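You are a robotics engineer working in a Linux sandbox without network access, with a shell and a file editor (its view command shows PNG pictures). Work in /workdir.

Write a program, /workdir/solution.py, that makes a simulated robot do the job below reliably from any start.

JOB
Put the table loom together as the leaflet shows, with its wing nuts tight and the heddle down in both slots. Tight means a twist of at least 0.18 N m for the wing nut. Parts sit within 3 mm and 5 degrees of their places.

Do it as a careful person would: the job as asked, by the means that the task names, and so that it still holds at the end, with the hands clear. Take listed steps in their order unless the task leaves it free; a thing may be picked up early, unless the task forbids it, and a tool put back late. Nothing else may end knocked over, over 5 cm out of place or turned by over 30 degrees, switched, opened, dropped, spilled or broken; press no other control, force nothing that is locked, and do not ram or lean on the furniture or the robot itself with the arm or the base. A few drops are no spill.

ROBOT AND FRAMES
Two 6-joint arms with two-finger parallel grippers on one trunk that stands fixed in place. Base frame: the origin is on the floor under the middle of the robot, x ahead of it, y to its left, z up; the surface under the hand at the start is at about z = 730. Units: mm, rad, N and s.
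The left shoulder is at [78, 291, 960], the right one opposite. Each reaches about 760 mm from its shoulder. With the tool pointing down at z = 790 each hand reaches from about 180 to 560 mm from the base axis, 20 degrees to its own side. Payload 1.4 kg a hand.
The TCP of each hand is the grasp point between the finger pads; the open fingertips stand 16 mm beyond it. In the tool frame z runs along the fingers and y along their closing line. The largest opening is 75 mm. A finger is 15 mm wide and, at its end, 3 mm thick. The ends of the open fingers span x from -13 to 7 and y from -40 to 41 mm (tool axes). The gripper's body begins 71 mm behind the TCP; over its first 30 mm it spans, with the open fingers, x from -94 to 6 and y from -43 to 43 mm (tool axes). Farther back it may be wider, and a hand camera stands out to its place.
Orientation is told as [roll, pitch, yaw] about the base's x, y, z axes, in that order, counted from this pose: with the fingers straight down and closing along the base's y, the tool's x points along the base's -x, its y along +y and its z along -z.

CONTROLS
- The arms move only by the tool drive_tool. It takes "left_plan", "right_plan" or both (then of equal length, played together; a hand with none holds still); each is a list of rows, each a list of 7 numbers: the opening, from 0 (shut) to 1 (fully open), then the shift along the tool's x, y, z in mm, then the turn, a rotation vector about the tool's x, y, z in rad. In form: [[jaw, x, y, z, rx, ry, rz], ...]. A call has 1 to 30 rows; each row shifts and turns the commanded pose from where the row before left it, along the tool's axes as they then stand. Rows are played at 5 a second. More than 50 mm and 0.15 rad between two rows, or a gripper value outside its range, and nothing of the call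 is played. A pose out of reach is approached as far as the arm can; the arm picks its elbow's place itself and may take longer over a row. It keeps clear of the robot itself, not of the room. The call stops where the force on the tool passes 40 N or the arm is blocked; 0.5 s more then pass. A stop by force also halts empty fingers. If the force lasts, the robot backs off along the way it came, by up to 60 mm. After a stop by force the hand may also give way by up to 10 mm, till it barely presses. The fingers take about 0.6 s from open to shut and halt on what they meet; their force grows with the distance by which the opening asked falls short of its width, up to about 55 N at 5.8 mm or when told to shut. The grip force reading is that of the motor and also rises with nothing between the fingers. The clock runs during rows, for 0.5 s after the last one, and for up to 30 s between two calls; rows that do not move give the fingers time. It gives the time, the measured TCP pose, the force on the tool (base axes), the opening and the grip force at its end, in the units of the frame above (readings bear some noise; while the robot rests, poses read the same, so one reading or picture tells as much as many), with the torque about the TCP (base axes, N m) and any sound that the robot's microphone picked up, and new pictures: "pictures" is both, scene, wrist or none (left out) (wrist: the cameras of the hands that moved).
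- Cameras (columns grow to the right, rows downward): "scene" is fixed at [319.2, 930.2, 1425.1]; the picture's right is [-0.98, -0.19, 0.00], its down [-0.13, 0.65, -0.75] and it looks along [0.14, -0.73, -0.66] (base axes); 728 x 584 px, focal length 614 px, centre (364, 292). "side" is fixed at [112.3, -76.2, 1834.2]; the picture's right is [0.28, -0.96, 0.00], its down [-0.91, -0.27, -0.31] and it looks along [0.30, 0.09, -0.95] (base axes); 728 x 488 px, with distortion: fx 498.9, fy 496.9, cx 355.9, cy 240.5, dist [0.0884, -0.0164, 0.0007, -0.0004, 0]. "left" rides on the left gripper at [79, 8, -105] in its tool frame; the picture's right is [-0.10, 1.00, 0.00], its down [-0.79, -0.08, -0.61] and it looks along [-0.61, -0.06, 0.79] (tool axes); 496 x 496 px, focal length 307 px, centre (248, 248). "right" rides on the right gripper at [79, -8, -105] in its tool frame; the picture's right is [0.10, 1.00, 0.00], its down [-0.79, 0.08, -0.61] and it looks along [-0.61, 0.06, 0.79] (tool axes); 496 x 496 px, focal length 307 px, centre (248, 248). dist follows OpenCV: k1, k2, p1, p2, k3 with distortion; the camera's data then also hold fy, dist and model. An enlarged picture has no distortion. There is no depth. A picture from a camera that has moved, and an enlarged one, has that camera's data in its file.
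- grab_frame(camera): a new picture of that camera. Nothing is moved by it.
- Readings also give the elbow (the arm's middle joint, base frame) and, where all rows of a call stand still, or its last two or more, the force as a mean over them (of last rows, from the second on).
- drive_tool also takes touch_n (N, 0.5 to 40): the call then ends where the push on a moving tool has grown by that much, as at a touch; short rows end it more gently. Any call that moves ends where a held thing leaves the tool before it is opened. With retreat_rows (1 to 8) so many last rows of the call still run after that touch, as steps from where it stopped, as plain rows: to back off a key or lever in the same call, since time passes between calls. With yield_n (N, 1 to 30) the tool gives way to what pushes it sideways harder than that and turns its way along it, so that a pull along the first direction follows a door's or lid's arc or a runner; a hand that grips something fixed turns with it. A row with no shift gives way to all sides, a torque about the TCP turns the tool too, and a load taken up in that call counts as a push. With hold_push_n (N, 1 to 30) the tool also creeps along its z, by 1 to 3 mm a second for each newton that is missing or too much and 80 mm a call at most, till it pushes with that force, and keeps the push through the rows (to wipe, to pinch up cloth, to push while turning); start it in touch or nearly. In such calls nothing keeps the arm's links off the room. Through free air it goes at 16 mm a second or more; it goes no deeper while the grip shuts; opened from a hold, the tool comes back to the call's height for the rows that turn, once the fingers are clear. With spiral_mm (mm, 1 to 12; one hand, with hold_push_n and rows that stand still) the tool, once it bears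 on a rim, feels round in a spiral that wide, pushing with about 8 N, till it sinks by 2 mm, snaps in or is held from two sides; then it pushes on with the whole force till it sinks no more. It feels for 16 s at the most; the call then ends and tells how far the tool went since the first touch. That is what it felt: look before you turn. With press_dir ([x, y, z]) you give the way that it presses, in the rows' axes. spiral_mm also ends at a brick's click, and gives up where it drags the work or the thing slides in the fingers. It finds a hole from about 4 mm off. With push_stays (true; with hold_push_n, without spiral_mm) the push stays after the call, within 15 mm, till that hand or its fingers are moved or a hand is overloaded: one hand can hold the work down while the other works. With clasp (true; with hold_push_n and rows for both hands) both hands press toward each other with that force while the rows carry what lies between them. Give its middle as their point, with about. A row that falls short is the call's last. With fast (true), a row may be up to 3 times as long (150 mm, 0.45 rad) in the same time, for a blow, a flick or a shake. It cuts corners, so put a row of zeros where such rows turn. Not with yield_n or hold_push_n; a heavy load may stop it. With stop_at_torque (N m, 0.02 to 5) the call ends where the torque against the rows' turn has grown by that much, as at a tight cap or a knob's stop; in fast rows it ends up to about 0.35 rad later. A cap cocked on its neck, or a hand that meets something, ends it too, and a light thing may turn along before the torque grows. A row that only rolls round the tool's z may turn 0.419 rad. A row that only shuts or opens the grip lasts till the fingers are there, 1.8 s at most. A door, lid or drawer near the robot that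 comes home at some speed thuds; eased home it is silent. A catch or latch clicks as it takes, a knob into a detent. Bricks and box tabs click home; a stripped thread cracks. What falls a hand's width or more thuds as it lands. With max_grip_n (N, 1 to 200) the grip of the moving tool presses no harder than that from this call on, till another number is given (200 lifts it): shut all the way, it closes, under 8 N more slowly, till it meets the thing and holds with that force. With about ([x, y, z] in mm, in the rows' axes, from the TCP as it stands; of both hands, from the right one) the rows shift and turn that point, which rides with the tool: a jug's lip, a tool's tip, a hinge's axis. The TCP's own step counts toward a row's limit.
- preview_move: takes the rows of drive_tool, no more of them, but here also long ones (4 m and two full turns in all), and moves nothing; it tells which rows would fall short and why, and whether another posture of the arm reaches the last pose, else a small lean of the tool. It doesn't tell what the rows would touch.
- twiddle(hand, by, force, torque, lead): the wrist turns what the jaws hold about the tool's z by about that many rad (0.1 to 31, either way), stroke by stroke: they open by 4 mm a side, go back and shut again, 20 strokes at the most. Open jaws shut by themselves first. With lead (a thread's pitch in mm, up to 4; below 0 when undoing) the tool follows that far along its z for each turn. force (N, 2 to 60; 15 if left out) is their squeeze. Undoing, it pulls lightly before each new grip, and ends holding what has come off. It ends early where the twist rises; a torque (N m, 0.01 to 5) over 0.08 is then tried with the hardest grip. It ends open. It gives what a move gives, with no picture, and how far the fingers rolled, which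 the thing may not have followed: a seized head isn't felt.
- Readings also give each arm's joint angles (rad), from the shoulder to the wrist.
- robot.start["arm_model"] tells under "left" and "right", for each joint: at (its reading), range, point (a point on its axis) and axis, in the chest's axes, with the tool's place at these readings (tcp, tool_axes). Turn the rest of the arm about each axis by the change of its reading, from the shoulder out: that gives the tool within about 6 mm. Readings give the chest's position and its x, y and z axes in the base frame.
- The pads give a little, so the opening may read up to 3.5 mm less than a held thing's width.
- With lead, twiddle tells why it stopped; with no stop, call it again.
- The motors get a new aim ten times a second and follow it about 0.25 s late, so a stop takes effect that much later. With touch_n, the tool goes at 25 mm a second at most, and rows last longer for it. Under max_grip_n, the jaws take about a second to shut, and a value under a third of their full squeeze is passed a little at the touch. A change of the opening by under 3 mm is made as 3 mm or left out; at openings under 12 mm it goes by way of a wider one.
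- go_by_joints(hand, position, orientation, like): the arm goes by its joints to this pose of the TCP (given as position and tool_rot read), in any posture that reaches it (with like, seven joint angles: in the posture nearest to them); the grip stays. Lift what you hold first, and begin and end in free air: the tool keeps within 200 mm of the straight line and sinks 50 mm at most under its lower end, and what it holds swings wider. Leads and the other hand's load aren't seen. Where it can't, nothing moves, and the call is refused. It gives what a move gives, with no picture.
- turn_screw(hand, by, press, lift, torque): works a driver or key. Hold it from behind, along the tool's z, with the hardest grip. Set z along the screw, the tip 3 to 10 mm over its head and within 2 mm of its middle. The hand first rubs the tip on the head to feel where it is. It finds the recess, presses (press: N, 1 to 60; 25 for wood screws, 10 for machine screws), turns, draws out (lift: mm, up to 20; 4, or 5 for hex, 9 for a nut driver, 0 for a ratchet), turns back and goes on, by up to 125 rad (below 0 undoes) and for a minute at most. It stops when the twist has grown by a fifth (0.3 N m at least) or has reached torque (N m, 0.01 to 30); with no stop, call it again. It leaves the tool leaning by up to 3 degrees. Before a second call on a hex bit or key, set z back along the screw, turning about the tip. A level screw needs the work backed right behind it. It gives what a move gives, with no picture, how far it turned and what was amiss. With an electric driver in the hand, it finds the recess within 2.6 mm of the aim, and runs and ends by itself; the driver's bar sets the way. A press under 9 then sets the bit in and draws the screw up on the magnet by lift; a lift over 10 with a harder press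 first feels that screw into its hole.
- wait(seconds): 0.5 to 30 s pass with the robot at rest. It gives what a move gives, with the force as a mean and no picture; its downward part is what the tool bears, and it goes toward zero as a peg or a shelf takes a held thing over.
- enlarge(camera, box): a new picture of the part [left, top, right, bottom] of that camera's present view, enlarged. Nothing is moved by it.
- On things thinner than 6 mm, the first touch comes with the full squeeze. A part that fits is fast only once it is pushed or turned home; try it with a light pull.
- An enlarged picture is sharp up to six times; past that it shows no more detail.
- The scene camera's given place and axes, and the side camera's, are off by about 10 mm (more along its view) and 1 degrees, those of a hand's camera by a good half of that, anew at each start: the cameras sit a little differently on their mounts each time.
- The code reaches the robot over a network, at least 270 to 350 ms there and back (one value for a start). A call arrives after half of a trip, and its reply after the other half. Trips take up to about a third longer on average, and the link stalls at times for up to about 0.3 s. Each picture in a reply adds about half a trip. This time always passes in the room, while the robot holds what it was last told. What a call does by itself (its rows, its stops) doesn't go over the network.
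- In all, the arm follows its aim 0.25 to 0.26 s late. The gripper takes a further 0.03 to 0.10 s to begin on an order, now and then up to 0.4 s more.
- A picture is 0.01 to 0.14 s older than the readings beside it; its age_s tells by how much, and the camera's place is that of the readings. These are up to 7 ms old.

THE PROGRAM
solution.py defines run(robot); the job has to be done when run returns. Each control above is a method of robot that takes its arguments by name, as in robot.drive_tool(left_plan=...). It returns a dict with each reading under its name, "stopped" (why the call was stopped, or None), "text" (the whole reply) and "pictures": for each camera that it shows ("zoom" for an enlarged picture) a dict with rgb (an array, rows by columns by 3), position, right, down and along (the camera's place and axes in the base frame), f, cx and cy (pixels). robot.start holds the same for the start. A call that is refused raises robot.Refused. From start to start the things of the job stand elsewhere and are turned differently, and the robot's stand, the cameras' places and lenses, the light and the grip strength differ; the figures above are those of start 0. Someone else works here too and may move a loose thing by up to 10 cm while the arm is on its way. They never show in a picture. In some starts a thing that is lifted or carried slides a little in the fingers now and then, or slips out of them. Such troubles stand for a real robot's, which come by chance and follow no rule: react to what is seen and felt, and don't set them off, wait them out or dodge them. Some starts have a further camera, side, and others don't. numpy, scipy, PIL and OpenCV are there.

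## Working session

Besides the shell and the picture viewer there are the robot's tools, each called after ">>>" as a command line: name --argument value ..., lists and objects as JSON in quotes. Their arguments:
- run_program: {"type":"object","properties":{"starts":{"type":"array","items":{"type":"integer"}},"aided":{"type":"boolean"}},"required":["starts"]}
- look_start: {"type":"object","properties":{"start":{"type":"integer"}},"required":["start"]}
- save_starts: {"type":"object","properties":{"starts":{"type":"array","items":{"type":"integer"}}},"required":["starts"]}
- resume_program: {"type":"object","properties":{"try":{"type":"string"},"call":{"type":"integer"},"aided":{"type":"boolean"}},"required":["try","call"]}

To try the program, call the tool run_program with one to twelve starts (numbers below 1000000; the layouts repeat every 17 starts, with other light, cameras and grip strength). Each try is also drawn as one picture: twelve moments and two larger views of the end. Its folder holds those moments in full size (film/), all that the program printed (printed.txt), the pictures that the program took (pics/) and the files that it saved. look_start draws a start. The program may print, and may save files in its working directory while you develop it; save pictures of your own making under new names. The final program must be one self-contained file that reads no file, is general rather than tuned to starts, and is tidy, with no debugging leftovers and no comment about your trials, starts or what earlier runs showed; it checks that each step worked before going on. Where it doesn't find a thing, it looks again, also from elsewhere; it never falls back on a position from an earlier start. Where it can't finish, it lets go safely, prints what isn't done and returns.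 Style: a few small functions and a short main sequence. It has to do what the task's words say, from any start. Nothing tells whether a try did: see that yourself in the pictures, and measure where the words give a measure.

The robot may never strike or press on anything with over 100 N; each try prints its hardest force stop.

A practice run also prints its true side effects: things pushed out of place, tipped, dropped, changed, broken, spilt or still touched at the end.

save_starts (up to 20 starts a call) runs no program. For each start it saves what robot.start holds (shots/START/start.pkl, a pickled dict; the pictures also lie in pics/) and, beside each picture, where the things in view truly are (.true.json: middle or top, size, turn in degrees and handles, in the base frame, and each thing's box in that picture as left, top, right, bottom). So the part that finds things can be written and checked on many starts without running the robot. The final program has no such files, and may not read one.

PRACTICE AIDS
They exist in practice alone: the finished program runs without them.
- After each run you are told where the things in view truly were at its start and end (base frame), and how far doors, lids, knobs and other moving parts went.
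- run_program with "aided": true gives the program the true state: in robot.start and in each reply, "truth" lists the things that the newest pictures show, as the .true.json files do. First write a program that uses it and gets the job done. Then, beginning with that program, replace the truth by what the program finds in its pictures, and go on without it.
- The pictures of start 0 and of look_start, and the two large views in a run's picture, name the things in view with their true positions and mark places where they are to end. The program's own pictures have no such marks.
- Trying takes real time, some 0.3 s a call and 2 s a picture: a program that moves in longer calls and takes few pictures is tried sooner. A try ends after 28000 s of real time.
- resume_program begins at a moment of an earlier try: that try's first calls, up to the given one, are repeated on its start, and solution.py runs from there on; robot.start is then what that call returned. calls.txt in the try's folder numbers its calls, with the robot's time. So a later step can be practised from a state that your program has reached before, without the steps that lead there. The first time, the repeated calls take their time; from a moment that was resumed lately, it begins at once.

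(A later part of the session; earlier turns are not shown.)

```bash
cd /workdir; cat src/j_work.py
```

```text
# ---------------------------------------------------------------- picking and placing

def inspect(bench, arm, part):
    """Measures a lying part from where the arm is, unless other things hide it."""
    others, view, shape = bench.things(part), look(arm), part.shape
    if outline(view, shape, part.pose, others)[1].sum() < 0.4 * outline(view, shape, part.pose, ())[1].sum():
        note("hidden", part.kind)  #dbg
        return
    if part.kind == "heddle" and part.pose[2, 3] < TABLE + 22:
        shape = SHAPES["heddle on stand"]
    spread = (5, 5, 0.1 if shape is SHAPES["heddle"] else 4, 0.001, 0.001, 0.25)
    starts = part.pose, match(part.kind, [view], part.pose, others)[0]
    T, quality, _ = max((search([view], shape, X, spread, (9, 7, 0, 0, 0, 4 / shape.radius), None, others) for X in starts),
                        key=lambda r: r[2])
    record("inspect", bench, [view], kind=part.kind, pose=part.pose, result=T, quality=quality); sharp = 0  #dbg
    if shape.radius < 60:
        view = look(arm, T, shape.radius + 15)
        T, sharp, _ = fit([view], shape, T, spread, None, others, (8, 6, 4, 3, 2, 2, 1.5))
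        quality = max(quality, sharp)
    note("inspect", part.kind, (T - part.pose)[:3, 3], 57.3 * wrap(yaw_of(T) - yaw_of(part.pose), PI), quality, sharp)  #dbg
    show(view, [(shape, T)], others)  #dbg
    if quality < 0.3:
        bench.lose(part)
    part.pose = nearest(part.kind, flat(T, T[2, 3]), part.pose)


def stroke(arm, X, depth):
    """Rises, comes straight down on X and goes on by depth. Alike strokes meet alike friction."""
    here, top = arm.pose(arm.goal), reachable(arm, raised(X, 14))
    a, b = (reachable(arm, raised(T, max(top[2, 3], here[2, 3]) - T[2, 3])) for T in (here, top))
    path = arm.straight(here, a, 6) + arm.straight(a, b, 12) + arm.straight(b, top, 9) + [arm.joints(top)]
    arm.follow(path + arm.straight(top, X, 4) + arm.straight(X, raised(X, -depth), 3))


def count_move(part):
    part.moves += 1
    if part.moves > 6:
        raise Trouble(f"the {part.kind} gets no nearer to its place")


def reach_for(bench, plan):
    """Brings the open fingers down around the part, correcting by sight."""
    arm, part, grasp = plan.arm, plan.part, plan.grasp
    part.pose, arm.jaw = plan.source, 1.0
    bench.travel(arm, reachable(arm, raised(part.pose @ grasp.pose, grasp.depth + 45)))
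    inspect(bench, arm, part)
    arm.jaw, level, aim = grasp.opening / 75, part.pose[2, 3], np.zeros(3)
    stroke(arm, reachable(arm, raised(part.pose @ grasp.pose, grasp.depth + 18)), 8)
    for _ in range(4):
        aim = np.clip(aim + 0.8 * (arm.miss() - aim), (-9, -9, 0), 9)
        stroke(arm, frame(aim) @ raised(part.pose @ grasp.pose, grasp.depth), grasp.depth)
        short = (arm.pose() - part.pose @ grasp.pose)[2, 3] - 1.5  # the table may stop the fingertips early
        part.pose = raised(part.pose, np.clip(short, 0, max(0, level + 6 - part.pose[2, 3])) * (part.kind != "heddle"))
        inspect(bench, arm, part)
        miss = (part.pose @ grasp.pose - arm.pose())[:3, 3]
        note("at grasp", miss, arm.miss(), "F", arm.reply[arm.side + "_force"])  #dbg
        if norm(miss[:2]) < 1.8 + part.shape.radius / 50 and abs(miss[2]) < 3:
            return
    if norm(miss) > 6:
        raise Trouble(f"the hand does not get at the {part.kind}")


def pick(bench, plan):
    """Takes the part and lifts it."""
    arm, part, grasp = plan.arm, plan.part, plan.grasp
    note("PLAN", part.kind, arm.side, part.pose[:2, 3].round(), plan.target[:3, 3].round(), plan.grasp.cost, plan.cost, "call", arm.robot.n, "t", time.time() % 10000)  #dbg
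    count_move(part)
    reach_for(bench, plan)
    miss = untwist(inv(arm.pose()) @ part.pose @ grasp.pose)
    plan.gripped = plan.held = twist(miss * (1, 0, 1, 0, 1, 0)) @ inv(grasp.pose)
    arm.grip(0, 200 if grasp.settled is grasp or part.shape.radius > 60 else 10)
    note("gripped", arm.gap, grasp.width)  #dbg
    bench.carried = plan
    arm.move(reachable(arm, raised(part.pose @ grasp.pose, 35)), step=6)
    arm.grip(0)
    note("lifted", arm.gap)  #dbg
    settle(plan)


def settle(plan):
    """Tells by the finger gap whether the carried part is still there, and whether it has turned flat against the pads."""
    if plan.arm.gap < 3:
        raise Trouble(f"the {plan.part.kind} is not in the hand")
    if plan.arm.gap < plan.grasp.settled.width + 0.3 and plan.grasp is not plan.grasp.settled:
        plan.gripped = plan.held = plan.gripped @ plan.grasp.pose @ inv(plan.grasp.settled.pose)
        plan.grasp = plan.grasp.settled


def bar_end(view, T):
    """The heddle's pose, slid along its bar to the first sharp change of colour on the way out to the near end."""
    side, steps = np.sign(apply(inv(T), view.pose[:3, 3])[0]), np.arange(-12, 10, 0.25)
    strip = view.project(apply(T, box(side * (116 + steps), range(-2, 3), [68]))).reshape(-1, 5, 2)
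    colour = cv2.remap(np.log(view.rgb + np.float32(20)), np.float32(strip), None, cv2.INTER_CUBIC,
                       borderMode=cv2.BORDER_REPLICATE).mean(1)
    change = norm(colour[4:] - colour[:-4])
    sharp = np.flatnonzero(change > max(0.15, 4 * np.median(change[:20])))
    note("   end", side, change[::2].round(2)[sharp[0] // 2 - 2:][:12] if len(sharp) else None, steps[sharp[:1]] + .5)  #dbg
    return T @ shift(side * steps[sharp[0] + 2 + change[sharp[0]:][:5].argmax()]) if len(sharp) else T


def see_held(plan):
    """Measures the carried part in the hand, where it may have slid. Gives the views."""
    settle(plan)
    arm, kind, shape = plan.arm, plan.part.kind, plan.part.shape
    views = [look(arm)]
    tool = views[0].tool
    pivot = tool @ inv(PINCH)
    if shape.radius < 60:
        views.append(look(arm, tool @ plan.held, shape.radius + 25))
    else:
        pivot[:3, :3] = (tool @ plan.gripped)[:3, :3]
    if kind == "heddle":  # seen edge-on, it shows neither its height nor its pitch
        T, quality, _ = search(views, shape, tool @ plan.gripped, (0.1, 0.7, 0.1, 0.003, 0.001, 0.015), (0, 1, 0, 0, 0, 0), pivot)
        T = bar_end(views[0], T)
    else:
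        spread, span = (3, 0.7, 2, 0.015, 0.04, 0.2 if kind == "nut" else 0.015), (5 if shape.radius < 60 else 12, 1, 4, 0, 0.06, 0)
        T, quality, _ = search(views, shape, tool @ plan.gripped, spread, span, pivot)
    note("   held", quality, untwist(inv(tool) @ T @ plan.grasp.pose) * DEG, arm.gap)  #dbg
    plan.held = inv(tool) @ T
    return views


def measure(bench, plan):
    """Measures the carried part in the hand and the bed. Gives the bed's pose as the camera sees it now."""
    views = see_held(plan)
    shape, T = plan.part.shape, views[0].tool @ plan.held
    bed = bench.locate(views, [(shape, T, 2.0)])
    show(views[-1], [(shape, T), (bench.loom, bed)], [(shape, T, 0.0)])  #dbg
    record("measure", bench, views, kind=plan.part.kind, gripped=plan.gripped, held=plan.held, grasp=plan.grasp.pose, target=plan.target, result=bed)  #dbg
    return bed


def heights(part, T):
    """The heights of the part's two ends when it is at T."""
    return apply(T, np.outer(SIDES, (max(0, part.shape.skin[:, 0].max() - 17), 0, 0)))[:, 2]


def press_home(plan, place):
    """Slides a part down its bolts or pins; where it sticks, eases it and rocks it a little. Gives the height left."""
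    arm, held = plan.arm, plan.held
    for attempt in range(4):
        here = inv(place) @ arm.pose() @ held
        rock = twist(np.r_[0, 0, 0, np.cos(2.4 * attempt), np.sin(2.4 * attempt) / 2, 0] * 0.012 * attempt)
        over = place @ shift(*here[:2, 3] / 2, here[2, 3] + 4 * (attempt > 0), yaw_of(here) / 2) @ rock
        if attempt:
            arm.move(over @ inv(held), step=3)
        arm.move(raised(over, place[2, 3] - over[2, 3] - 6) @ inv(held), step=4, touch_n=14)
        left = heights(plan.part, inv(place) @ arm.pose() @ held).max()
        note("home", attempt, untwist(inv(place) @ arm.pose() @ held) * DEG, "F", arm.reply[arm.side + "_force"], bool(arm.reply["stopped"]))  #dbg
        if left < 3.5 + 1.5 * attempt:
            break
    return left


def approach(bench, plan, gate, height):
    """Carries the part to that height over a gate on the bed. Gives the gate's pose as the camera sees it."""
    aside = shift(35 * (plan.part.shape.radius < 60))
    bench.travel(plan.arm, reachable(plan.arm, raised(bench.bed.pose @ gate @ inv(plan.held) @ aside, height)))
    return measure(bench, plan) @ gate


def thread(bench, plan, seat):
    """Lowers the carried part in strokes until its holes take the bolts or pins, and slides it home. True if it went.

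    Where it comes to rest on their tips instead, that height tells the camera's error of depth.
    """
    arm, part, rests, top = plan.arm, plan.part, [], -2.0
    depth = SEATS[part.kind][1]
    gate = raised(seat, depth)
    aim = approach(bench, plan, gate, 60)
    stroke(arm, raised(aim @ inv(plan.held), 20), 13)  # ends in free air, and so shows how the arm lags
    note("lag", arm.miss())  #dbg
    aim = frame(np.clip(arm.miss(), -9, 9)) @ aim
    for attempt in range(18):
        used = plan.held
        stroke(arm, aim @ inv(used), 13)
        bed = measure(bench, plan)
        tool = inv(bed @ gate) @ arm.pose()
        here, off = tool @ plan.held, untwist(tool @ used)
        height = heights(part, here).max()
        note("stroke", part.kind, attempt, untwist(here) * DEG, heights(part, here), "F", arm.reply[arm.side + "_force"], "err", true_error(bench, bed))  #dbg
        if height < top - min(5.0, 0.6 * depth):
            if norm(here[:2, 3]) < 5 and (part.kind == "nut" or press_home(plan, bed @ seat) < 0.4 * depth):
                return True
        elif height < 5:
            rests.append(height)
            top = sorted(rests)[len(rests) // 2]
        ray = here[:3, 3] - (tool @ arm.mount())[:3, 3]
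        bias = ray[:2] / min(ray[2], -0.7 * norm(ray)) * top * (part.shape.radius < 60 and bool(rests))
        x, y, turn = 0.7 * max(0, attempt - 1) ** 0.5 * np.cos(attempt * np.array([2.4, 2.4, 1.0]) - (0, PI / 2, 0))
        aim = aim @ shift(*((x, y) + bias - off[:2]), 0, turn / 250 - off[5])
    return False


def hang(bench, plan, seat):
    """Lowers the heddle between the blocks and into their slots, lining it up at each stage. True if it went."""
    arm, gate, ears, stages, bias = plan.arm, raised(seat, SEATS["heddle"][1]), shift(z=50), [70, 30, 0], 0.0
    aim = approach(bench, plan, gate, 85) @ ears
    for attempt in range(20):
        stroke(arm, raised(aim @ inv(plan.held @ ears), stages[0]), 13)
        bed = measure(bench, plan)
        here = inv(bed @ gate @ ears) @ arm.pose() @ plan.held @ ears
        ends = heights(plan.part, here) - stages[0]
        x, y, height = here[0, 3] + bias, here[1, 3], ends.max()
        note("stroke heddle", stages[0], untwist(here) * DEG, heights(plan.part, here), "F", arm.reply[arm.side + "_force"], "err", true_error(bench, bed))  #dbg
        if height > 9:
            break
        if stages[0] == 30 and height > -4 and np.ptp(ends) > 2:  # a corner of the frame rests on a block
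            bias += 4 * np.sign(ends[1] - ends[0])
            aim = aim @ shift(-4 * np.sign(ends[1] - ends[0]))
        elif stages[0]:
            aim = aim @ shift(-0.8 * x, -0.8 * y, 0, -0.8 * yaw_of(here))
            if norm((x, y)) < 1.8 + attempt / 10:
                stages.pop(0)
        elif height > -5:  # an ear rests on a block
            aim = aim @ shift(0, -0.6 * y, 0, -0.6 * yaw_of(here))
        elif abs(x) > 1.2 + attempt / 20:
            aim = aim @ shift(-0.7 * x)
        else:
            return True
    return False


def let_go(bench, arm, opening):
    arm.move(raised(arm.pose(), -1), step=3)
    arm.grip(opening)
    bench.carried = None
    arm.move(reachable(arm, raised(arm.pose(), 45)), step=8)


def glances(bench, arm, part):
    """Views of a part: one from where the arm is, then two from elsewhere."""
    arm.grip(75)
    yield look(arm)
    for roll in (1.2, -1.2):
        yield from bench.views(arm, [view_pose(arm, part.pose[:3, 3] + (0, 0, 20), 190 + part.shape.radius / 2, roll)])


def misfit(bench, view, part):
    """The pose of a part relative to its seat as the view shows it, or None if it is not seen there."""
    place, others = bench.locate([view]) @ part.seat, bench.things(part)
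    if part.kind == "heddle":
        T, quality, _ = search([view], part.shape, place, (4, 2, 0.1, 0.02, 0.001, 0.02), (8, 3, 0, 0, 0, 0.02), None, others)
        T = bar_end(view, T)
    else:
        fits = [(*fit([view], part.shape, raised(place, z), (2, 2, 2, 0.02, 0.02, 0.03), None, others, (6, 4, 3, 2, 1.5))[:2], z)
                for z in np.arange(0, SEATS[part.kind][1] + 5, 8)]
        T, quality, _ = max(fits, key=lambda r: r[1] - 0.1 * (r[2] > 0))
    note("misfit", part.kind, quality, untwist(inv(place) @ T) * DEG, view.arm.robot.near(place, part.kind))  #dbg
    show(view, [(part.shape, T)], others); record("misfit", bench, [view], kind=part.kind, seat=part.seat, result=T, quality=quality)  #dbg
    return inv(place) @ T if quality > 0.35 else None


def sits(part, off):
    if part.kind == "heddle":
        return abs(off[0, 3]) < 2.1 and abs(off[1, 3]) + 100 * abs(yaw_of(off)) < 3
    return heights(part, off).max() < 4 + SEATS[part.kind][1] / 10 and norm(off[:2, 3]) < 4


def fit_in(bench, plan):
    """Carries out a plan whose target is a seat, and looks whether the part sits there. If not, it counts as loose."""
    arm, part, seat = plan.arm, plan.part, inv(bench.bed.pose) @ plan.target
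    pick(bench, plan)
    if not (hang if part.kind == "heddle" else thread)(bench, plan, seat):
        arm.move(raised(arm.pose(), 30), step=5)
        raise Trouble(f"the {part.kind} does not go on")
    bench.fix(part, seat)
    let_go(bench, arm, plan.grasp.opening)
    if part.kind != "nut":
        askew = None
        for view in glances(bench, arm, part):
            off = misfit(bench, view, part)
            if off is not None and sits(part, off):
                return
            askew = off if askew is None else askew
        if askew is None:
            bench.lose(part)
        bench.fix(part, None)
        part.pose = flat(part.pose @ askew, (part.pose @ askew)[2, 3])


def put_down(bench, target):
    """Sets the carried part on the table."""
    plan = bench.carried
    arm, part = plan.arm, plan.part
    bench.travel(arm, reachable(arm, raised(target @ inv(plan.held), 25)))
    see_held(plan)
    target = target @ shift(yaw=yaw_of(inv(target) @ arm.pose() @ plan.held))
    stroke(arm, raised(target @ inv(plan.held), 3), 10)
    note("down", untwist(inv(target) @ arm.pose() @ plan.held) * DEG, "F", arm.reply[arm.side + "_force"])  #dbg
    part.pose = flat(arm.pose() @ plan.held, target[2, 3])
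    let_go(bench, arm, plan.grasp.opening)
    inspect(bench, arm, part)
    part.pose = flat(part.pose, target[2, 3])
    note("TRUE", arm.robot.near(part.pose, part.kind))  #dbg


def relay(bench, part, seat, avoid=()):
    """Moves a part to a better place on the table."""
    plan = relay_plan(bench, part, seat, avoid)
    if plan is None:
        rake(bench, part)
    else:
        pick(bench, plan)
        put_down(bench, plan.target)
```

```bash
cd /workdir; cat src/k_nuts.py src/l_far.py src/m_main.py
```

```text
# ---------------------------------------------------------------- tightening

FORK, WIDE, HALF_TURN = 19.0, 48.0, PI + 0.15
FORK_SLANTS = [(0, 0), (0.12, 0), (0.24, 0), (0, -0.1), (0.2, 0.1), (0, -0.2), (0.2, 0.2), (0.1, -0.28)]  # tilt and lean
TIGHT, FIRM = 0.26, 0.33  # N m beyond the wrist's own friction: the least that counts, and what is aimed at


class Fork:
    """A way to swing a hand half a turn about a nut, with a fingertip on each side of its hub."""

    def __init__(self, arm, nut, tilt, lean):
        out = nut - arm.chain.foot
        heading = np.arctan2(out[1], out[0])
        self.arm, self.nut, self.tilt, self.idle = arm, nut, tilt, [0.08] * 3
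        self.lean = rot(lean * np.array([np.sin(heading), -np.cos(heading), 0] if lean > 0 else [0, -1, 0]))
        self.first, self.last = heading + HALF_TURN / 2, heading - HALF_TURN / 2
        self.slack = min(ease(arm, self.pose(h, 11), 0) for h in np.linspace(self.first, self.last, 9))

    def pose(self, heading, rise, turn=0.0):
        return shift(*self.nut + (0, 0, rise), turn) @ frame(R=self.lean) @ tool_pose((0, 0, 0), heading, self.tilt) @ PINCH

    def swing(self, end, gap, **options):
        """Sets the fingers to a gap and turns them to a heading; wide ones keep higher. True if not stopped."""
        arm, middle = self.arm, (self.first + self.last) / 2
        start = middle + wrap(yaw_of(frame(R=self.lean.T) @ arm.pose(arm.goal) @ frame(R=DOWN)) - middle)
        arm.jaw, rise = gap / 75, 12 if gap == FORK else 21
        path = [arm.joints(self.pose(h, rise)) for h in np.linspace(start, end, int(abs(end - start) / 0.22) + 2)]
        return arm.follow(path, swing=0.27, fast=True, **options)

    def spin(self, wings):
        """Runs the nut down by up to half a turn. Tells how much speaks for its being snug, from 0 to 1."""
        lag = wrap(wings - self.first, PI)
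        if abs(lag) > 0.7:
            self.swing(self.first - (-0.2 - lag) % PI, WIDE)
        if not self.swing(self.last, FORK, stop_at_torque=0.2):
            return 1.0 if "torque" in str(self.arm.reply["stopped"]) else 0.65
        self.idle.append(self.arm.reply[self.arm.side + "_wrist_torque"][2])
        return float(self.torque() > 0.13)

    def wrench(self, wings):
        """Pinches the nut across its wing tips and turns it in small steps until it is firm. Gives the torque."""
        arm, start = self.arm, self.last + 0.35 + (wings + PI / 2 - self.last - 0.35) % PI
        self.swing(start, WIDE)
        arm.move(self.pose(start - 0.3, 9.5, 0.3), step=4)
        arm.grip(0)
        span, peak = arm.gap, 0.0
        for turn in np.linspace(0.15, -0.45, 5):
            arm.move(self.pose(start - 0.3, 9.5, turn))
            note("  step", turn, self.torque(), arm.gap, arm.miss(), arm.reply[arm.side + "_force"])  #dbg
            peak = max(peak, self.torque() * (arm.gap > 25))
            if peak > FIRM or arm.gap < span - 0.5:
                break
        return peak

    def torque(self):
        return self.arm.reply[self.arm.side + "_wrist_torque"][2] - np.median(self.idle)


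def best_fork(bench, nut):
    """The most upright fork with ample slack, or else the one with the most."""
    forks = []
    for (tilt, lean), arm in product(FORK_SLANTS, sorted(bench.arms, key=lambda arm: distance(arm, frame(nut)))):
        fork = Fork(arm, nut, tilt, lean)
        forks.append((fork.slack - bench.doubt(arm, fork.pose(fork.first, 0)) / 30, fork))
        if forks[-1][0] > 0.14:
            break
    return max(forks, key=lambda r: r[0])[1]


def see_nut(bench, view, nut):
    """Measures a nut on its bolt. Gives its pose as the view shows it, or None if it is not seen there."""
    bed = bench.locate([view])
    T, quality, _ = max((fit([view], nut.shape, X, (0.4, 0.4, 2, 0.001, 0.001, 0.3), reaches=(4, 3, 2, 1.5))
                         for X in bed @ nut.seat @ turns(16)[:8]), key=lambda r: r[1])
    show(view, [(nut.shape, T), (bench.loom, bed)], [(nut.shape, T, 0.0)]); record("nut", bench, [view], seat=nut.seat, result=T, quality=quality)  #dbg
    note("nut", quality, (inv(bed) @ T)[2, 3] - 68, 57.3 * yaw_of(T), view.arm.robot.near(T, "nut"))  #dbg
    if quality > 0.33:
        nut.seat = shift(*nut.seat[:2, 3], np.clip((inv(bed) @ T)[2, 3], 68, 74), yaw_of(inv(bed) @ T))
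        return bed @ nut.seat


def tighten(bench, nut):
    """Runs a nut down with the fingers as a fork around its wings, then wrenches it until the wrist feels it tight."""
    nut.tightenings += 1
    fork = best_fork(bench, apply(bench.bed.pose, (*nut.seat[:2, 3], 68)))
    arm, snug, torques = fork.arm, 0.0, [0.0]
    note("TIGHTEN", arm.side, fork.tilt, np.arccos(fork.lean[2, 2]), fork.slack, "call", arm.robot.n)  #dbg
    arm.jaw = WIDE / 75
    bench.travel(arm, reachable(arm, raised(fork.pose(fork.first, 21), 35)))
    for step in range(40):
        seen = see_nut(bench, look(arm), nut)
        if seen is None or max(torques) > FIRM or sum(t > TIGHT for t in torques) > 1 or len(torques) > 5:
            break
        fork.nut, height = seen[:3, 3], nut.seat[2, 3] - 68
        if step == 0:
            stroke(arm, fork.pose(fork.first, 33), 12)
        elif snug >= 1:
            torques.append(fork.wrench(yaw_of(seen)))
            snug = float(torques[-1] > 0.1)
        else:
            snug += fork.spin(yaw_of(seen)) * (height < 2.5) + 0.35 * (height < 0.5)
        note(" turn", snug, arm.miss(), "T", fork.torque(), arm.gap, "t", time.time() % 10000, "call", arm.robot.n)  #dbg
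        fork.swing(fork.first, WIDE)
        arm.trim()
    nut.tight = max(torques) > TIGHT and nut.seat[2, 3] < 70.5
    if not nut.tight:
        bench.mishaps.append((arm, arm.pose()))
    arm.move(reachable(arm, raised(arm.pose(), 40)), step=10)
    if seen is None and all(see_nut(bench, view, nut) is None for view in glances(bench, arm, nut)):
        bench.lose(nut)


# ---------------------------------------------------------------- what lies too far

def rake(bench, part):
    """Draws a part that no grasp reaches nearer, with the shut fingertips pressed on its top."""
    arm = min(bench.arms, key=lambda a: distance(a, part.pose))
    out = (part.pose[:3, 3] - arm.chain.foot) * (1, 1, 0) / distance(arm, part.pose)
    top = {"nut": 10}.get(part.kind, part.shape.skin[:, 2].max())
    holds = (tool_pose(back * out + (0, 0, top), np.arctan2(out[1], out[0]), tilt) @ shift(z=-13, yaw=roll)
             for back, tilt, roll in product((3, -2, -7), np.arange(0.8, 1.3, 0.05), (1.95, -1.95)))
    hold = next((H for H in holds if ease(arm, frame(part.pose[:3, 3]) @ H, 5) > 0
                 and room(frame(part.pose[:3, 3]) @ H, 0, bench.things(part)) > 2.5), None)
    count_move(part)
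    if hold is None:
        raise Trouble(f"the {part.kind} is out of reach")
    note("RAKE", part.kind, arm.side, distance(arm, part.pose), hold[:3, 2], "call", arm.robot.n)  #dbg
    bench.travel(arm, reachable(arm, raised(frame(part.pose[:3, 3]) @ hold, 45)))
    arm.grip(0)
    inspect(bench, arm, part)
    stroke(arm, reachable(arm, raised(frame(part.pose[:3, 3]) @ hold, 20)), 1)
    inspect(bench, arm, part)
    X = frame(part.pose[:3, 3]) @ hold
    stroke(arm, X, 8)
    arm.move(frame(-60 * out) @ raised(X, -8), step=3)
    part.pose = flat(frame((arm.pose() - X)[:3, 3]) @ part.pose)
    arm.move(raised(arm.pose(), 35), step=6)
    inspect(bench, arm, part)
    part.pose = flat(part.pose)


def within_reach(bench, bed, slack):
    """Whether, with the bed at that pose, the long parts can be put in and the nuts turned."""
    places = [(kind, bed @ seat) for kind in ("beam", "rail", "shuttle") for seat in SEATS[kind][0]]
    return (all(any(service(arm, *place) > slack for arm in bench.arms) for place in places)
            and all(best_fork(bench, apply(bed, (*at, 68))).slack > slack for at in BOLTS))


def tow(bench, at, way):
    """Hooks a finger behind a bolt and tows the bed that way."""
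    def hook(heading, tilt):
        return tool_pose(apply(bench.bed.pose, (*at, 42)), np.arctan2(way[1], way[0]) + heading, tilt) @ shift(5)

    def worth(arm, *how):
        return min(ease(arm, frame(t * way) @ hook(*how), 0) for t in (0, 1.5)) + min(0, room(hook(*how), 12, things) - 8)

    things = bench.things(bench.bed)
    arm, *how = max(product(bench.arms, (PI / 2, -PI / 2), (0, 0.2, -0.2)), key=lambda w: worth(*w))
    note("TOW", at, way, arm.side, how, worth(arm, *how), "call", arm.robot.n)  #dbg
    arm.jaw = 40 / 75
    bench.travel(arm, reachable(arm, raised(hook(*how), 70)))
    bench.locate([look(arm)])
    stroke(arm, raised(hook(*how), 20), 20)
    arm.grip(12)
    goal, aim = frame(way) @ hook(*how), np.zeros(3)
    for _ in range(4):
        arm.move(frame(aim) @ goal, step=5)
        note("towed", (goal - arm.pose())[:3, 3], "F", arm.reply[arm.side + "_force"])  #dbg
        aim = np.clip(aim + 0.8 * (goal - arm.pose())[:3, 3], -40, 40)
    let_go(bench, arm, 40)
    bench.set_bed(frame(way / 2) @ bench.bed.pose)
    arm.jaw = 1.0
    views = bench.circle_bed(arm, [(400, 0, 0)])
    bench.set_bed(fit(views, SHAPES["bed top"], bench.bed.pose, (20, 20, 1, 0.004, 0.004, 0.2), None, (), (30, 30, 24, 18, 12, 8), "pale")[0])
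    bench.locate(views)
    note("bed now", bench.bed.pose[:2, 3], 57.3 * yaw_of(bench.bed.pose)); show(views[0], [(bench.loom, bench.bed.pose)])  #dbg


def bring_bed(bench):
    """If need be, tows the bed until a hand can swing about each of its bolts."""
    def sweep(goal):
        return [(bench.bed.shape, between(start, goal, t) @ shift(yaw=yaw)) for t, yaw in ((0.5, 0.1), (0.5, -0.1), (1, 0))]

    def in_way(goal):
        return [p for p in bench.loose() if any(clearance(*s, p.shape, p.pose) < 12 for s in sweep(goal))]

    start = bench.bed.pose
    if bench.seated() or within_reach(bench, start, 0.07):
        return
    shifts = sorted(product(range(-120, 50, 10), range(-100, 101, 20)), key=norm)
    goals = list(islice((T for T in (shift(*s) @ start for s in shifts) if within_reach(bench, T, 0.13)), 8))
    if not goals:
        raise Trouble("the bed's bolts are out of reach")
    goal = min(goals, key=lambda T: norm((T - start)[:2, 3]) + sum(p.shape.radius for p in in_way(T)))
    note("bed goal", goal[:2, 3], [p.kind for p in in_way(goal)])  #dbg
    for part in in_way(goal):
        relay(bench, part, SEATS[part.kind][0][0], sweep(goal))
    for _ in range(8):
        ways = [apply(goal, (*at, 0)) - apply(bench.bed.pose, (*at, 0)) for at in BOLTS]
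        at, way = max(zip(BOLTS, ways), key=lambda w: norm(w[1]) + w[1] @ bench.bed.pose[:3, :2] @ w[0] / 135)
        tow(bench, at, way * min(1, 40 / norm(way)))
        if within_reach(bench, bench.bed.pose, 0.08):
            return
    raise Trouble("the bed does not come near enough")


def clear_around(bench):
    """Moves away the nuts and blocks that the finished frame would wall in."""
    walls = [(SHAPES[kind], bench.bed.pose @ seat) for kind in ("rail", "beam", "nut") for seat in SEATS[kind][0]]
    for part in bench.loose("nut", "block"):
        if not bench.seated() and norm((part.pose - bench.bed.pose)[:2, 3]) < 250:
            if not any(take.has_room(bench, take.source, walls) for take in takes(bench, part, part.pose)):
                relay(bench, part, SEATS[part.kind][0][0], [(bench.bed.shape, shift(-40) @ bench.bed.pose)])


# ---------------------------------------------------------------- the job

def open_seats(bench, kind):
    return [s for s in SEATS[kind][0] if all(norm((s - p.seat)[:2, 3]) > 5 for p in bench.seated(kind))]


def install(bench, kind):
    """Brings one more part of a kind to its seat, or else nearer to it."""
    parts, seats = bench.loose(kind), open_seats(bench, kind)
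    if not parts:
        raise Trouble(f"a {kind} is not found")
    plans = [[direct_plan(bench, part, part.pose, seat) for seat in seats] for part in parts]
    costs = np.array([[plan.cost if plan else 7 + norm((part.pose - bench.bed.pose @ seat)[:2, 3]) / 500
                       for seat, plan in zip(seats, row)] for part, row in zip(parts, plans)])
    i, j = min(zip(*linear_sum_assignment(costs)), key=lambda ij: costs[ij])
    if plans[i][j]:
        fit_in(bench, plans[i][j])
    else:
        relay(bench, parts[i], seats[j])


def assemble(bench):
    """Takes the leaflet's steps that are still open, in their order."""
    bring_bed(bench)
    clear_around(bench)
    for kind in SEATS:
        while True:
            slack_nuts = [nut for nut in bench.seated("nut") if not nut.tight and nut.tightenings < 3]
            if slack_nuts:
                tighten(bench, slack_nuts[0])
            elif open_seats(bench, kind):
                install(bench, kind)
            else:
                break
            save(bench, f"bench{bench.arms[0].robot.n}.pkl")  #dbg


def release(bench):
    """Frees the hand after a mishap: what it still holds goes back to where it lay, or onto bare table."""
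    arm, plan = bench.busy, bench.carried
    if arm is None:
        return
    bench.mishaps.append((arm, arm.pose()))
    if plan and plan.part.seat is None and arm.gap > 3:
        on_loom = plan.source[2, 3] > TABLE + 15 and plan.part.kind != "heddle"
        spots = free_spots(bench, plan.part) if on_loom else []
        with suppress(Trouble):
            put_down(bench, next(drop_spots(bench, plan, spots, arm), plan.source))
    with suppress(Trouble):
        if bench.carried:
            let_go(bench, arm, arm.gap + 15)


def report(bench):
    missing = [f"{len(open_seats(bench, kind))} x {kind}" for kind in SEATS if open_seats(bench, kind)]
    missing += ["tightening a nut" for nut in bench.seated("nut") if not nut.tight]
    print("Not done: " + ", ".join(missing) if missing else "The loom is put together.")


def run(robot):
    robot = Logged(robot)  #dbg
    bench = Bench(robot)
    for attempt in range(4):
        try:
            bench.explore(attempt)
            save(bench, f"bench{bench.arms[0].robot.n}.pkl")  #dbg
            assemble(bench)
            break
        except Trouble as trouble:
            note("TROUBLE", trouble, "call", robot.n, robot.all())  #dbg
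            print(f"Looking again: {trouble}.")
            release(bench)
    for arm in bench.arms:
        with suppress(Trouble):
            bench.park(arm)
    report(bench)
    robot.grab_frame(camera="scene"); note("END", robot.all())  #dbg
```

```bash
cd /workdir; cat src/c_vision.py src/f_calib.py src/g_find.py
```

```text
# ---------------------------------------------------------------- fitting outlines

COLOURS = {  # mean and spread of redness, yellowness and brightness
    "table": ((0, 0, -0.2), (0.02, 0.025, 0.25)),
    "black": ((-0.01, -0.025, -1.3), (0.025, 0.03, 0.27)),
    "floor": ((0.02, 0.18, -0.7), (0.025, 0.06, 0.3)),
    "pale": ((0.12, 0.23, -0.1), (0.03, 0.05, 0.28)),
    "wood": ((0.23, 0.36, -0.35), (0.035, 0.05, 0.28)),
    "red": ((0.44, 0.3, -0.55), (0.055, 0.07, 0.3)),
    "brown": ((0.23, 0.15, -1.05), (0.055, 0.055, 0.27)),
    "brass": ((0.21, 0.67, -0.5), (0.05, 0.16, 0.3)),
    "teal": ((-0.45, -0.06, -0.65), (0.11, 0.04, 0.3)),
}


class View:
    """A picture from a hand camera, with the joint angles and finger gap it was taken at."""

    def __init__(self, arm, picture):
        self.arm, self.q, self.gap = arm, arm.q, arm.gap
        self.rgb, self.f = picture["rgb"], picture["f"]
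        self.centre = np.array([picture["cx"], picture["cy"]]) - 0.5
        self.size = np.array(self.rgb.shape[1::-1])
        image = np.log(cv2.GaussianBlur(self.rgb.astype(np.float32), (0, 0), 0.9) + 150)
        image += 2 * (image - image.mean(2, keepdims=True))  # colour counts for more than shade
        gx, gy = (cv2.Sobel(image, cv2.CV_32F, dx, 1 - dx, scale=0.125) for dx in (1, 0))
        self.tensor = np.dstack([(gx * gx).mean(2), (gy * gy).mean(2), (gx * gy).mean(2)])
        self.shares = None
        SNAPS[0] += 1; self.n = SNAPS[0]  #dbg
        self.update()

    def update(self):
        self.tool = self.arm.pose(self.q)
        self.pose = self.tool @ self.arm.mount()

    def project(self, points):
        c = apply(inv(self.pose), points)
        return c[..., :2] / np.maximum(c[..., 2:], 1e-3) * self.f + self.centre

    def ridges(self, blur):
        """The picture's edges as blurred lines: per pixel, cosine and sine of twice their normal's angle."""
        xx, yy, xy = cv2.split(self.tensor)
        power, angle = cv2.cartToPolar(xx - yy, 2 * xy)
        step = np.dstack([np.cos(angle / 2), np.sin(angle / 2)])
        pixels = np.indices(power.shape, np.float32)[::-1].transpose(1, 2, 0)
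        crest = power >= np.maximum(*(cv2.remap(power, pixels + s * step, None, cv2.INTER_LINEAR) for s in SIDES))
        lines = np.dstack([xx - yy, 2 * xy]) * (crest / (power + 0.013 ** 2))[..., None]
        return cv2.GaussianBlur(lines.astype(np.float32), (0, 0), blur) * blur * 2.5

    def tint(self):
        """Per pixel: redness, yellowness and brightness, as logarithms and against the table's white."""
        image = np.log(cv2.GaussianBlur(self.rgb.astype(np.float32), (0, 0), 0.8) + 10) - self.arm.white
        red, yellow, bright = image[..., 0] - image[..., 1], image[..., 1] - image[..., 2], image.max(2)
        red = np.where(self.rgb[..., 0] > 245, np.maximum(red, np.minimum(0.55 * yellow, 0.15)), red)  # overexposed
        return np.dstack([red, yellow, bright - np.percentile(bright, 90)]).astype(np.float32)

    def share(self, colours):
        """Per pixel: the chance that it has one of these colours."""
        if self.shares is None:
            tint = self.tint()
            odds = {name: (1 + (((tint - np.float32(mean)) / np.float32(sd)) ** 2).sum(2) / 8) ** -6 / np.prod(sd)
                    for name, (mean, sd) in COLOURS.items()}
            total = sum(odds.values())
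            self.shares = {name: np.uint8(255 * o / total) for name, o in odds.items()}
            self.shares["edge"] = cv2.dilate(np.uint8(255 * (self.tensor[..., :2].sum(2) > 0.02 ** 2)), np.ones((5, 5)))
        return sum(self.shares[name] for name in colours.split()) / np.float32(255)

    def clear(self):
        """A coarse mask of the pixels that the gripper does not hide."""
        u = (np.stack(np.meshgrid(*[np.arange(64)] * 2), 2).reshape(-1, 2) + 0.5) * self.size / 64
        mount = self.arm.mount()
        far = apply(mount, np.c_[(u - self.centre) / self.f, np.ones(len(u))] * 300)
        hidden = hand_shape(round(self.gap)).hides(mount[:3, 3], far, 2.0)
        return cv2.resize(np.float32(~hidden).reshape(64, 64), self.size)


def outline(view, shape, T, others, rim_only=False):
    """Indices and weights of a shape's edge points that the view shows."""
    eye = apply(inv(T), view.pose[:3, 3])
    a, b = (((eye - shape.points) * n).sum(1) > 0 for n in (shape.left, shape.right))
    u = view.project(apply(T, shape.points))
    shown = (a != b) | (a & shape.sharp & (not rim_only))
    i = np.flatnonzero(shown & (u > 3).all(1) & (u < view.size - 4).all(1))
    i = i[~shape.hides(eye, shape.points[i])]
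    for other, X, margin in others:
        i = i[~other.hides(apply(inv(X), view.pose[:3, 3]), apply(inv(X) @ T, shape.points[i]), margin)]
    return i, (shape.weight * np.where(a != b, 1.0, 0.5))[i]


def linearise(view, shape, T, i, pivot):
    """Pixels and outward normals of edge points, and how they move with a twist about the pivot."""
    p = apply(T, shape.points[i])
    u = view.project(p)
    along = view.project(p + 0.1 * shape.along[i] @ T[:3, :3].T) - u
    out = view.project(p + 0.1 * (shape.left + shape.right)[i] @ T[:3, :3].T) - u
    n = along[:, ::-1] * (-1, 1) / (norm(along)[:, None] + 1e-12)
    n[(n * out).sum(1) < 0] *= -1
    local, steps = apply(inv(pivot), p), np.diag([1e-2] * 3 + [1e-4] * 3)
    return u, n, np.array([(view.project(apply(pivot @ twist(e), local)) - u) / e.sum() for e in steps])


def scan(image, u, n, s):
    return cv2.remap(image, (u[:, None] + s[:, None] * n[:, None]).astype(np.float32), None,
                     cv2.INTER_CUBIC, borderMode=cv2.BORDER_REPLICATE)


def find_edges(view, u, n, reach):
    """Offset and strength of the best edge across each point."""
    s = np.arange(-int(2.5 * reach) - 2, int(2.5 * reach) + 3)
    xx, yy, xy = scan(view.tensor, u, n, s).transpose(2, 0, 1)
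    power = xx * n[:, :1] ** 2 + yy * n[:, 1:] ** 2 + 2 * xy * n[:, :1] * n[:, 1:]
    g, across = np.sqrt(np.maximum([power, xx + yy - power], 0))
    a, b, c = g[:, :-2], g[:, 1:-1], g[:, 2:]
    offset = s[1:-1] + 0.5 * (a - c) / np.minimum(a - 2 * b + c, -1e-6)
    strength = np.maximum(b - across[:, 1:-1], 0) * ((b >= a) & (b > c))
    w = strength ** 2 / (strength ** 2 + 0.011 ** 2)
    best = np.arange(len(u)), (w * np.sqrt(strength) / (1 + (offset / reach) ** 2)).argmax(1)
    return np.where(w[best] > 0, offset[best], 0), w[best]


def find_border(share, u, n, reach):
    """Offset and strength of the place where a colour ends, going outward across each point."""
    width = max(2, int(reach / 3))
    s = np.arange(-int(2 * reach) - width, int(2 * reach) + width + 1)
    total = scan(share, u, n, s).cumsum(1)
    fall = (2 * total[:, width:-width] - total[:, :-2 * width] - total[:, 2 * width:]) / width
    offset = s[width:-width] + 0.5
    best = (fall / (1 + (offset / (2 * reach)) ** 2)).argmax(1)
    return offset[best], np.clip(fall[np.arange(len(u)), best], 0, 1)


def fit(views, shape, start, spread, pivot=None, others=(), reaches=(4, 3, 2, 1.5, 1.2, 1), colour=None, guess=None):
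    """Moves a shape onto its edges, or onto the border of its colour, in the views.

    spread says how far it may shift and turn about the pivot. Gives the pose, the share of
    the outline that was found, and the information matrix.
    """
    pivot, T = start if pivot is None else pivot, start if guess is None else guess
    for step, reach in enumerate(reaches):
        if step % 3 == 0:
            shown = [outline(v, shape, T, [*others, *hand_of(v, shape)], colour is not None) for v in views]
        H = np.diag(np.asarray(spread, float) ** -2)
        pull, found, total = -H @ untwist(inv(pivot) @ T @ inv(start) @ pivot), 0, 10
        for view, (i, weight) in zip(views, shown):
            if len(i):
                u, n, J = linearise(view, shape, T, i, pivot)
                J = (J * n).sum(2).T
                offset, w = find_border(view.share(colour), u, n, reach) if colour else find_edges(view, u, n, reach)
                w = w * weight / (1 + (offset / reach) ** 2) ** 2
                H, pull = H + (J.T * w) @ J / reach ** 2, pull + (J.T * w) @ offset / reach ** 2
                found, total = found + w.sum(), total + weight.sum()
        T = pivot @ twist(np.linalg.solve(H, pull)) @ inv(pivot) @ T
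    return T, found / total, H


def agreement(views, shape, T, moves, pivot, others, blur):
    """How much of a shape's outline lies on edges after each of these small twists about the pivot."""
    total = np.zeros(len(moves))
    for view in views:
        i, weight = outline(view, shape, T, [*others, *hand_of(view, shape)])
        if len(i):
            u, n, J = linearise(view, shape, T, i, pivot)
            lines = cv2.remap(view.ridges(blur), np.float32(u + np.tensordot(moves, J, 1)), None, cv2.INTER_LINEAR)
            total += np.maximum(lines[..., 0] * (n[:, 0] ** 2 - n[:, 1] ** 2) + lines[..., 1] * 2 * n[:, 0] * n[:, 1], 0) @ weight
    return total


def search(views, shape, start, spread, span, pivot=None, others=()):
    """Like fit, but first tries a grid of moves within the span. Gives the pose, its quality and a score."""
    pivot, steps = start if pivot is None else pivot, np.repeat((1, 1.3 / shape.radius), 3)
    moves = np.array(list(product(*(np.arange(-n, n + 1) for n in np.rint(span / steps))))) * steps
    scores = agreement(views, shape, start, moves, pivot, others, 2.0) - norm(moves / spread) ** 2 / 2
    fits = []
    for _ in range(5):
        best = moves[scores.argmax()]
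        scores[norm((moves - best)[:, :3]) < 2.9] = -np.inf
        T, quality, _ = fit(views, shape, start, spread, pivot, others, (3, 2.5, 2, 2, 1.5, 1.5),
                            guess=pivot @ twist(best) @ inv(pivot) @ start)
        odds = norm(untwist(inv(pivot) @ T @ inv(start) @ pivot) / spread) ** 2 / 2
        fits.append((T, quality, agreement(views, shape, T, np.zeros((1, 6)), pivot, others, 1.0)[0] - odds))
    return max(fits, key=lambda r: r[2])


# ---------------------------------------------------------------- calibration

def white_of(views):
    """The camera's colour cast, from the commonest tint among the bright pixels."""
    pixels = np.log(np.vstack([v.rgb[:200:3, ::3].reshape(-1, 3) for v in views]) + 10.0)
    pixels = pixels[(pixels.min(1) > np.log(90)) & (pixels.max(1) < np.log(260))]
    pixels -= pixels.mean(1, keepdims=True)
    white = np.zeros(3)
    for radius in (0.16, 0.1, 0.06, 0.04):
        white = np.median(pixels[norm(pixels - white) < radius], axis=0)
    return white


def sight(view, T, H, noise):
    """A measured camera pose in the frame of the thing seen, and the matrix that weighs its error."""
    covariance = np.linalg.inv(H) + np.diag(np.repeat(noise, 3) ** 2)
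    return view, inv(T) @ view.pose, np.linalg.cholesky(np.linalg.inv(covariance)).T


def adjust(arms, bed, bed_sights, hand_sights):
    """Finds the arms' errors and the bed's pose that explain the sights best."""
    def residual(x):
        for arm, errors in zip(arms, x[3:].reshape(2, -1)):
            arm.errors = errors * Arm.SPREAD
        T = shift(x[0], x[1], TABLE, x[2] / 100)
        misses = [W @ untwist(inv(T @ C) @ v.arm.pose(v.q) @ v.arm.mount()) for v, C, W in bed_sights]
        misses += [W @ untwist(inv(C) @ v.arm.mount()) for v, C, W in hand_sights]
        return np.concatenate([x[3:], *(m / (1 + m @ m / 16) ** 0.25 for m in misses)])

    start = np.concatenate([(*bed[:2, 3], 100 * yaw_of(bed)), *(a.errors / Arm.SPREAD for a in arms)])
    x = least_squares(residual, start, method="lm", max_nfev=300, xtol=1e-6, ftol=1e-4).x
    residual(x)
    return shift(x[0], x[1], TABLE, x[2] / 100)


def bed_sights(views, bed):
    spread, sights = [15] * 3 + [0.06] * 3, []
    for view in views:
        view.update()
        rough = fit([view], SHAPES["bed top"], bed, spread, view.pose, (), (30, 24, 18, 12, 8, 6, 4, 3), "pale")[0]
        T, quality, H = max((fit([view], SHAPES["bed"], X, spread, view.pose, (), (4, 3, 2, 2, 1.5, 1.2, 1, 1))
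                             for X in (rough, bed)), key=lambda r: r[1])
        QS.append(quality)  #dbg
        if quality > 0.55:
            sights.append(sight(view, T, H, (0.7, 0.002)))
    return sights


def hand_sight(view):
    hand, spread = hand_shape(round(view.gap)), [3, 3, 5, 0.007, 0.007, 0.007]
    T = fit([view], hand, view.tool, spread, view.pose, (), (20, 16, 12, 8, 5, 3), "black floor")[0]
    T, quality, H = fit([view], hand, T, spread, view.pose)
    return quality, sight(view, T, H, (0.3, 0.003))


def facing(views, bed):
    """The bed's pose, turned so that its red mark and its brass pins are where they belong."""
    def marks(T):
        spots = [("red", (0, -100), 20), ("brass", (66, -39), 28), ("brass", (-66, -39), 28)]
        return sum(overhead(views, colour, apply(T, table_grid(at, (10, 10))), z).sum() for colour, at, z in spots)
    return max(bed, bed @ shift(yaw=PI), key=marks)


# ---------------------------------------------------------------- finding parts

LOOKS = {  # main colours, further colours at the rim, and the heights between which the body lies
    "bed top": ("pale", "", 18, 20), "loom": ("pale wood red brown", "", 18, 20),
    "shuttle": ("red teal", "brown", 6, 16), "riser": ("black", "", 2, 14),
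    "rail": ("wood", "pale", 6, 18), "beam": ("red", "brown", 6, 16), "nut": ("brass", "wood", 2, 14),
    "block": ("brown", "red", 8, 34), "heddle": ("wood", "", 56, 68),
}
COUNTS = {"shuttle": 1, "riser": 4, "rail": 2, "beam": 2, "nut": 4, "block": 2, "heddle": 1}
CELL = 2.5
LYING = (6, 6, 0.1, 0.001, 0.001, 0.25)


def table_grid(centre, half):
    axes = [np.arange(c - h, c + h, CELL) for c, h in zip(centre, half)]
    return np.stack(np.meshgrid(*axes, [0.0], indexing="ij"), 3)[:, :, 0]


GRID = table_grid((510, 80), (370, 640))


def overhead(views, colours, grid, z):
    """How much of these colours the views show at a level, as if seen from straight above."""
    total, weights, points = 0, 0.01, grid + (0, 0, z)
    for view in views:
        u, ray = np.float32(view.project(points)), points - view.pose[:3, 3]
        steep = (ray[..., 2] ** 2 / (ray * ray).sum(2)) ** 3
        weight = cv2.remap(view.clear(), u, None, cv2.INTER_LINEAR) * steep
        total, weights = total + weight * cv2.remap(view.share(colours), u, None, cv2.INTER_LINEAR), weights + weight
    return np.float32(total / weights)


def silhouette(things, grid, margin):
    """The cells of a grid that the things cover from above, grown by a margin."""
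    mask = np.zeros(grid.shape[:2], np.uint8)
    for shape, T, *_ in things:
        for solid in shape.solids:
            corners = np.int32((apply(T, solid) - grid[0, 0])[:, 1::-1] / CELL * 16)
            cv2.fillConvexPoly(mask, cv2.convexHull(corners), 1, shift=4)
    size = 2 * int(margin / CELL) + 1
    return np.float32(cv2.dilate(mask, cv2.getStructuringElement(cv2.MORPH_ELLIPSE, (size, size))))


def footprint(shape, yaw, margin):
    """A shape's silhouette as a filter kernel."""
    half = CELL * int((norm(shape.skin[:, :2]).max() + 20) / CELL)
    return silhouette([(shape, shift(yaw=yaw))], table_grid((1e-3, 1e-3), (half + 1e-3, half + 1e-3)), margin)


def candidates(kind, views, level, count):
    """The likeliest poses of a kind: its colour within its outline, and none around it."""
    (colours, _, low, high), shape = LOOKS[kind], SHAPES[kind]
    level += STAND * (kind == "heddle")
    own = sum(overhead(views, colours, GRID, level + z) for z in (low, high)) / 2
    on_table = level == TABLE and kind in COUNTS
    around = overhead(views, "table", GRID, TABLE + high / 2) if on_table else 1 - own
    yaws = [0.0] if kind == "riser" else np.arange(0, PI, min(0.26, 7 / shape.radius))
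    scores = []
    for yaw in yaws:
        inside, near, far = (footprint(shape, yaw, margin) for margin in (0, 5, 13))
        scores.append(cv2.filter2D(own, -1, inside / inside.sum(), borderType=cv2.BORDER_CONSTANT)
                      * cv2.filter2D(around, -1, (far - near) / (far - near).sum(), borderType=cv2.BORDER_CONSTANT))
    score, turn, found = np.max(scores, 0), np.argmax(scores, 0), []
    while len(found) < count and score.max() > 0.08:
        at = np.unravel_index(score.argmax(), score.shape)
        found.append((shift(*GRID[at][:2], level, yaws[turn[at]]), score[at]))
        local = np.abs(apply(inv(found[-1][0]), GRID)[..., :2])
        score[(local < np.abs(shape.skin[:, :2]).max(0) + 12).all(2)] = 0
    return found


def best_views(views, kind, T, count):
    def worth(view):
        ray = T[:3, 3] - view.pose[:3, 3]
        return outline(view, SHAPES[kind], T, ())[1].sum() * ray[2] ** 2 / norm(ray) ** 3
    return sorted(views, key=worth, reverse=True)[:count]


def match(kind, views, T, others=()):
    """Fits a lying part that is roughly at T. Gives the pose and how well colour and edges agree."""
    shape, colours, results = SHAPES[kind], " ".join(LOOKS[kind][:2]), []
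    for yaw in np.arange(4) * PI / 4 if kind in ("nut", "block") else [0]:
        X = T @ shift(yaw=yaw)
        if kind == "heddle":
            X, agree, _ = fit(views, shape, X, LYING[:5] + (0.05,), others=others, reaches=(8, 6, 4, 3, 2, 2))
        else:
            X, agree, _ = fit(views, shape, X, LYING, others=others, reaches=(8, 6, 4, 3, 3, 2), colour=colours)
        results.append((agree, X))
    agree, X = max(results, key=lambda r: r[0])
    X, quality, _ = fit(views, shape, X, LYING, others=others, reaches=(3, 2, 2))
    return X, np.sqrt(agree * quality)


def find(views, wanted, free, level):
    """The wanted numbers of parts that lie at a level, on free cells of the grid. The surest come first."""
    scored, found = [], []
    for kind, count in wanted.items():
        for T, score in candidates(kind, views, level, count + 4) if count else []:
            X, quality = match(kind, best_views(views, kind, T, 3), T)
            scored.append((quality ** 0.7 * score ** 0.3, kind, X))
    for quality, kind, X in sorted(scored, key=lambda r: -r[0]):
        cells = silhouette([(SHAPES[kind], X)], GRID, 0)
        if quality > 0.2 and (cells * free).sum() > 0.75 * cells.sum():
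            if sum(k == kind for k, _ in found) < wanted[kind]:
                found.append((kind, X))
                free = free * (1 - cells)
            note("found" if found[-1][1] is X else "spare", kind, X[:3, 3].round(), round(quality, 2))  #dbg
    return found
```

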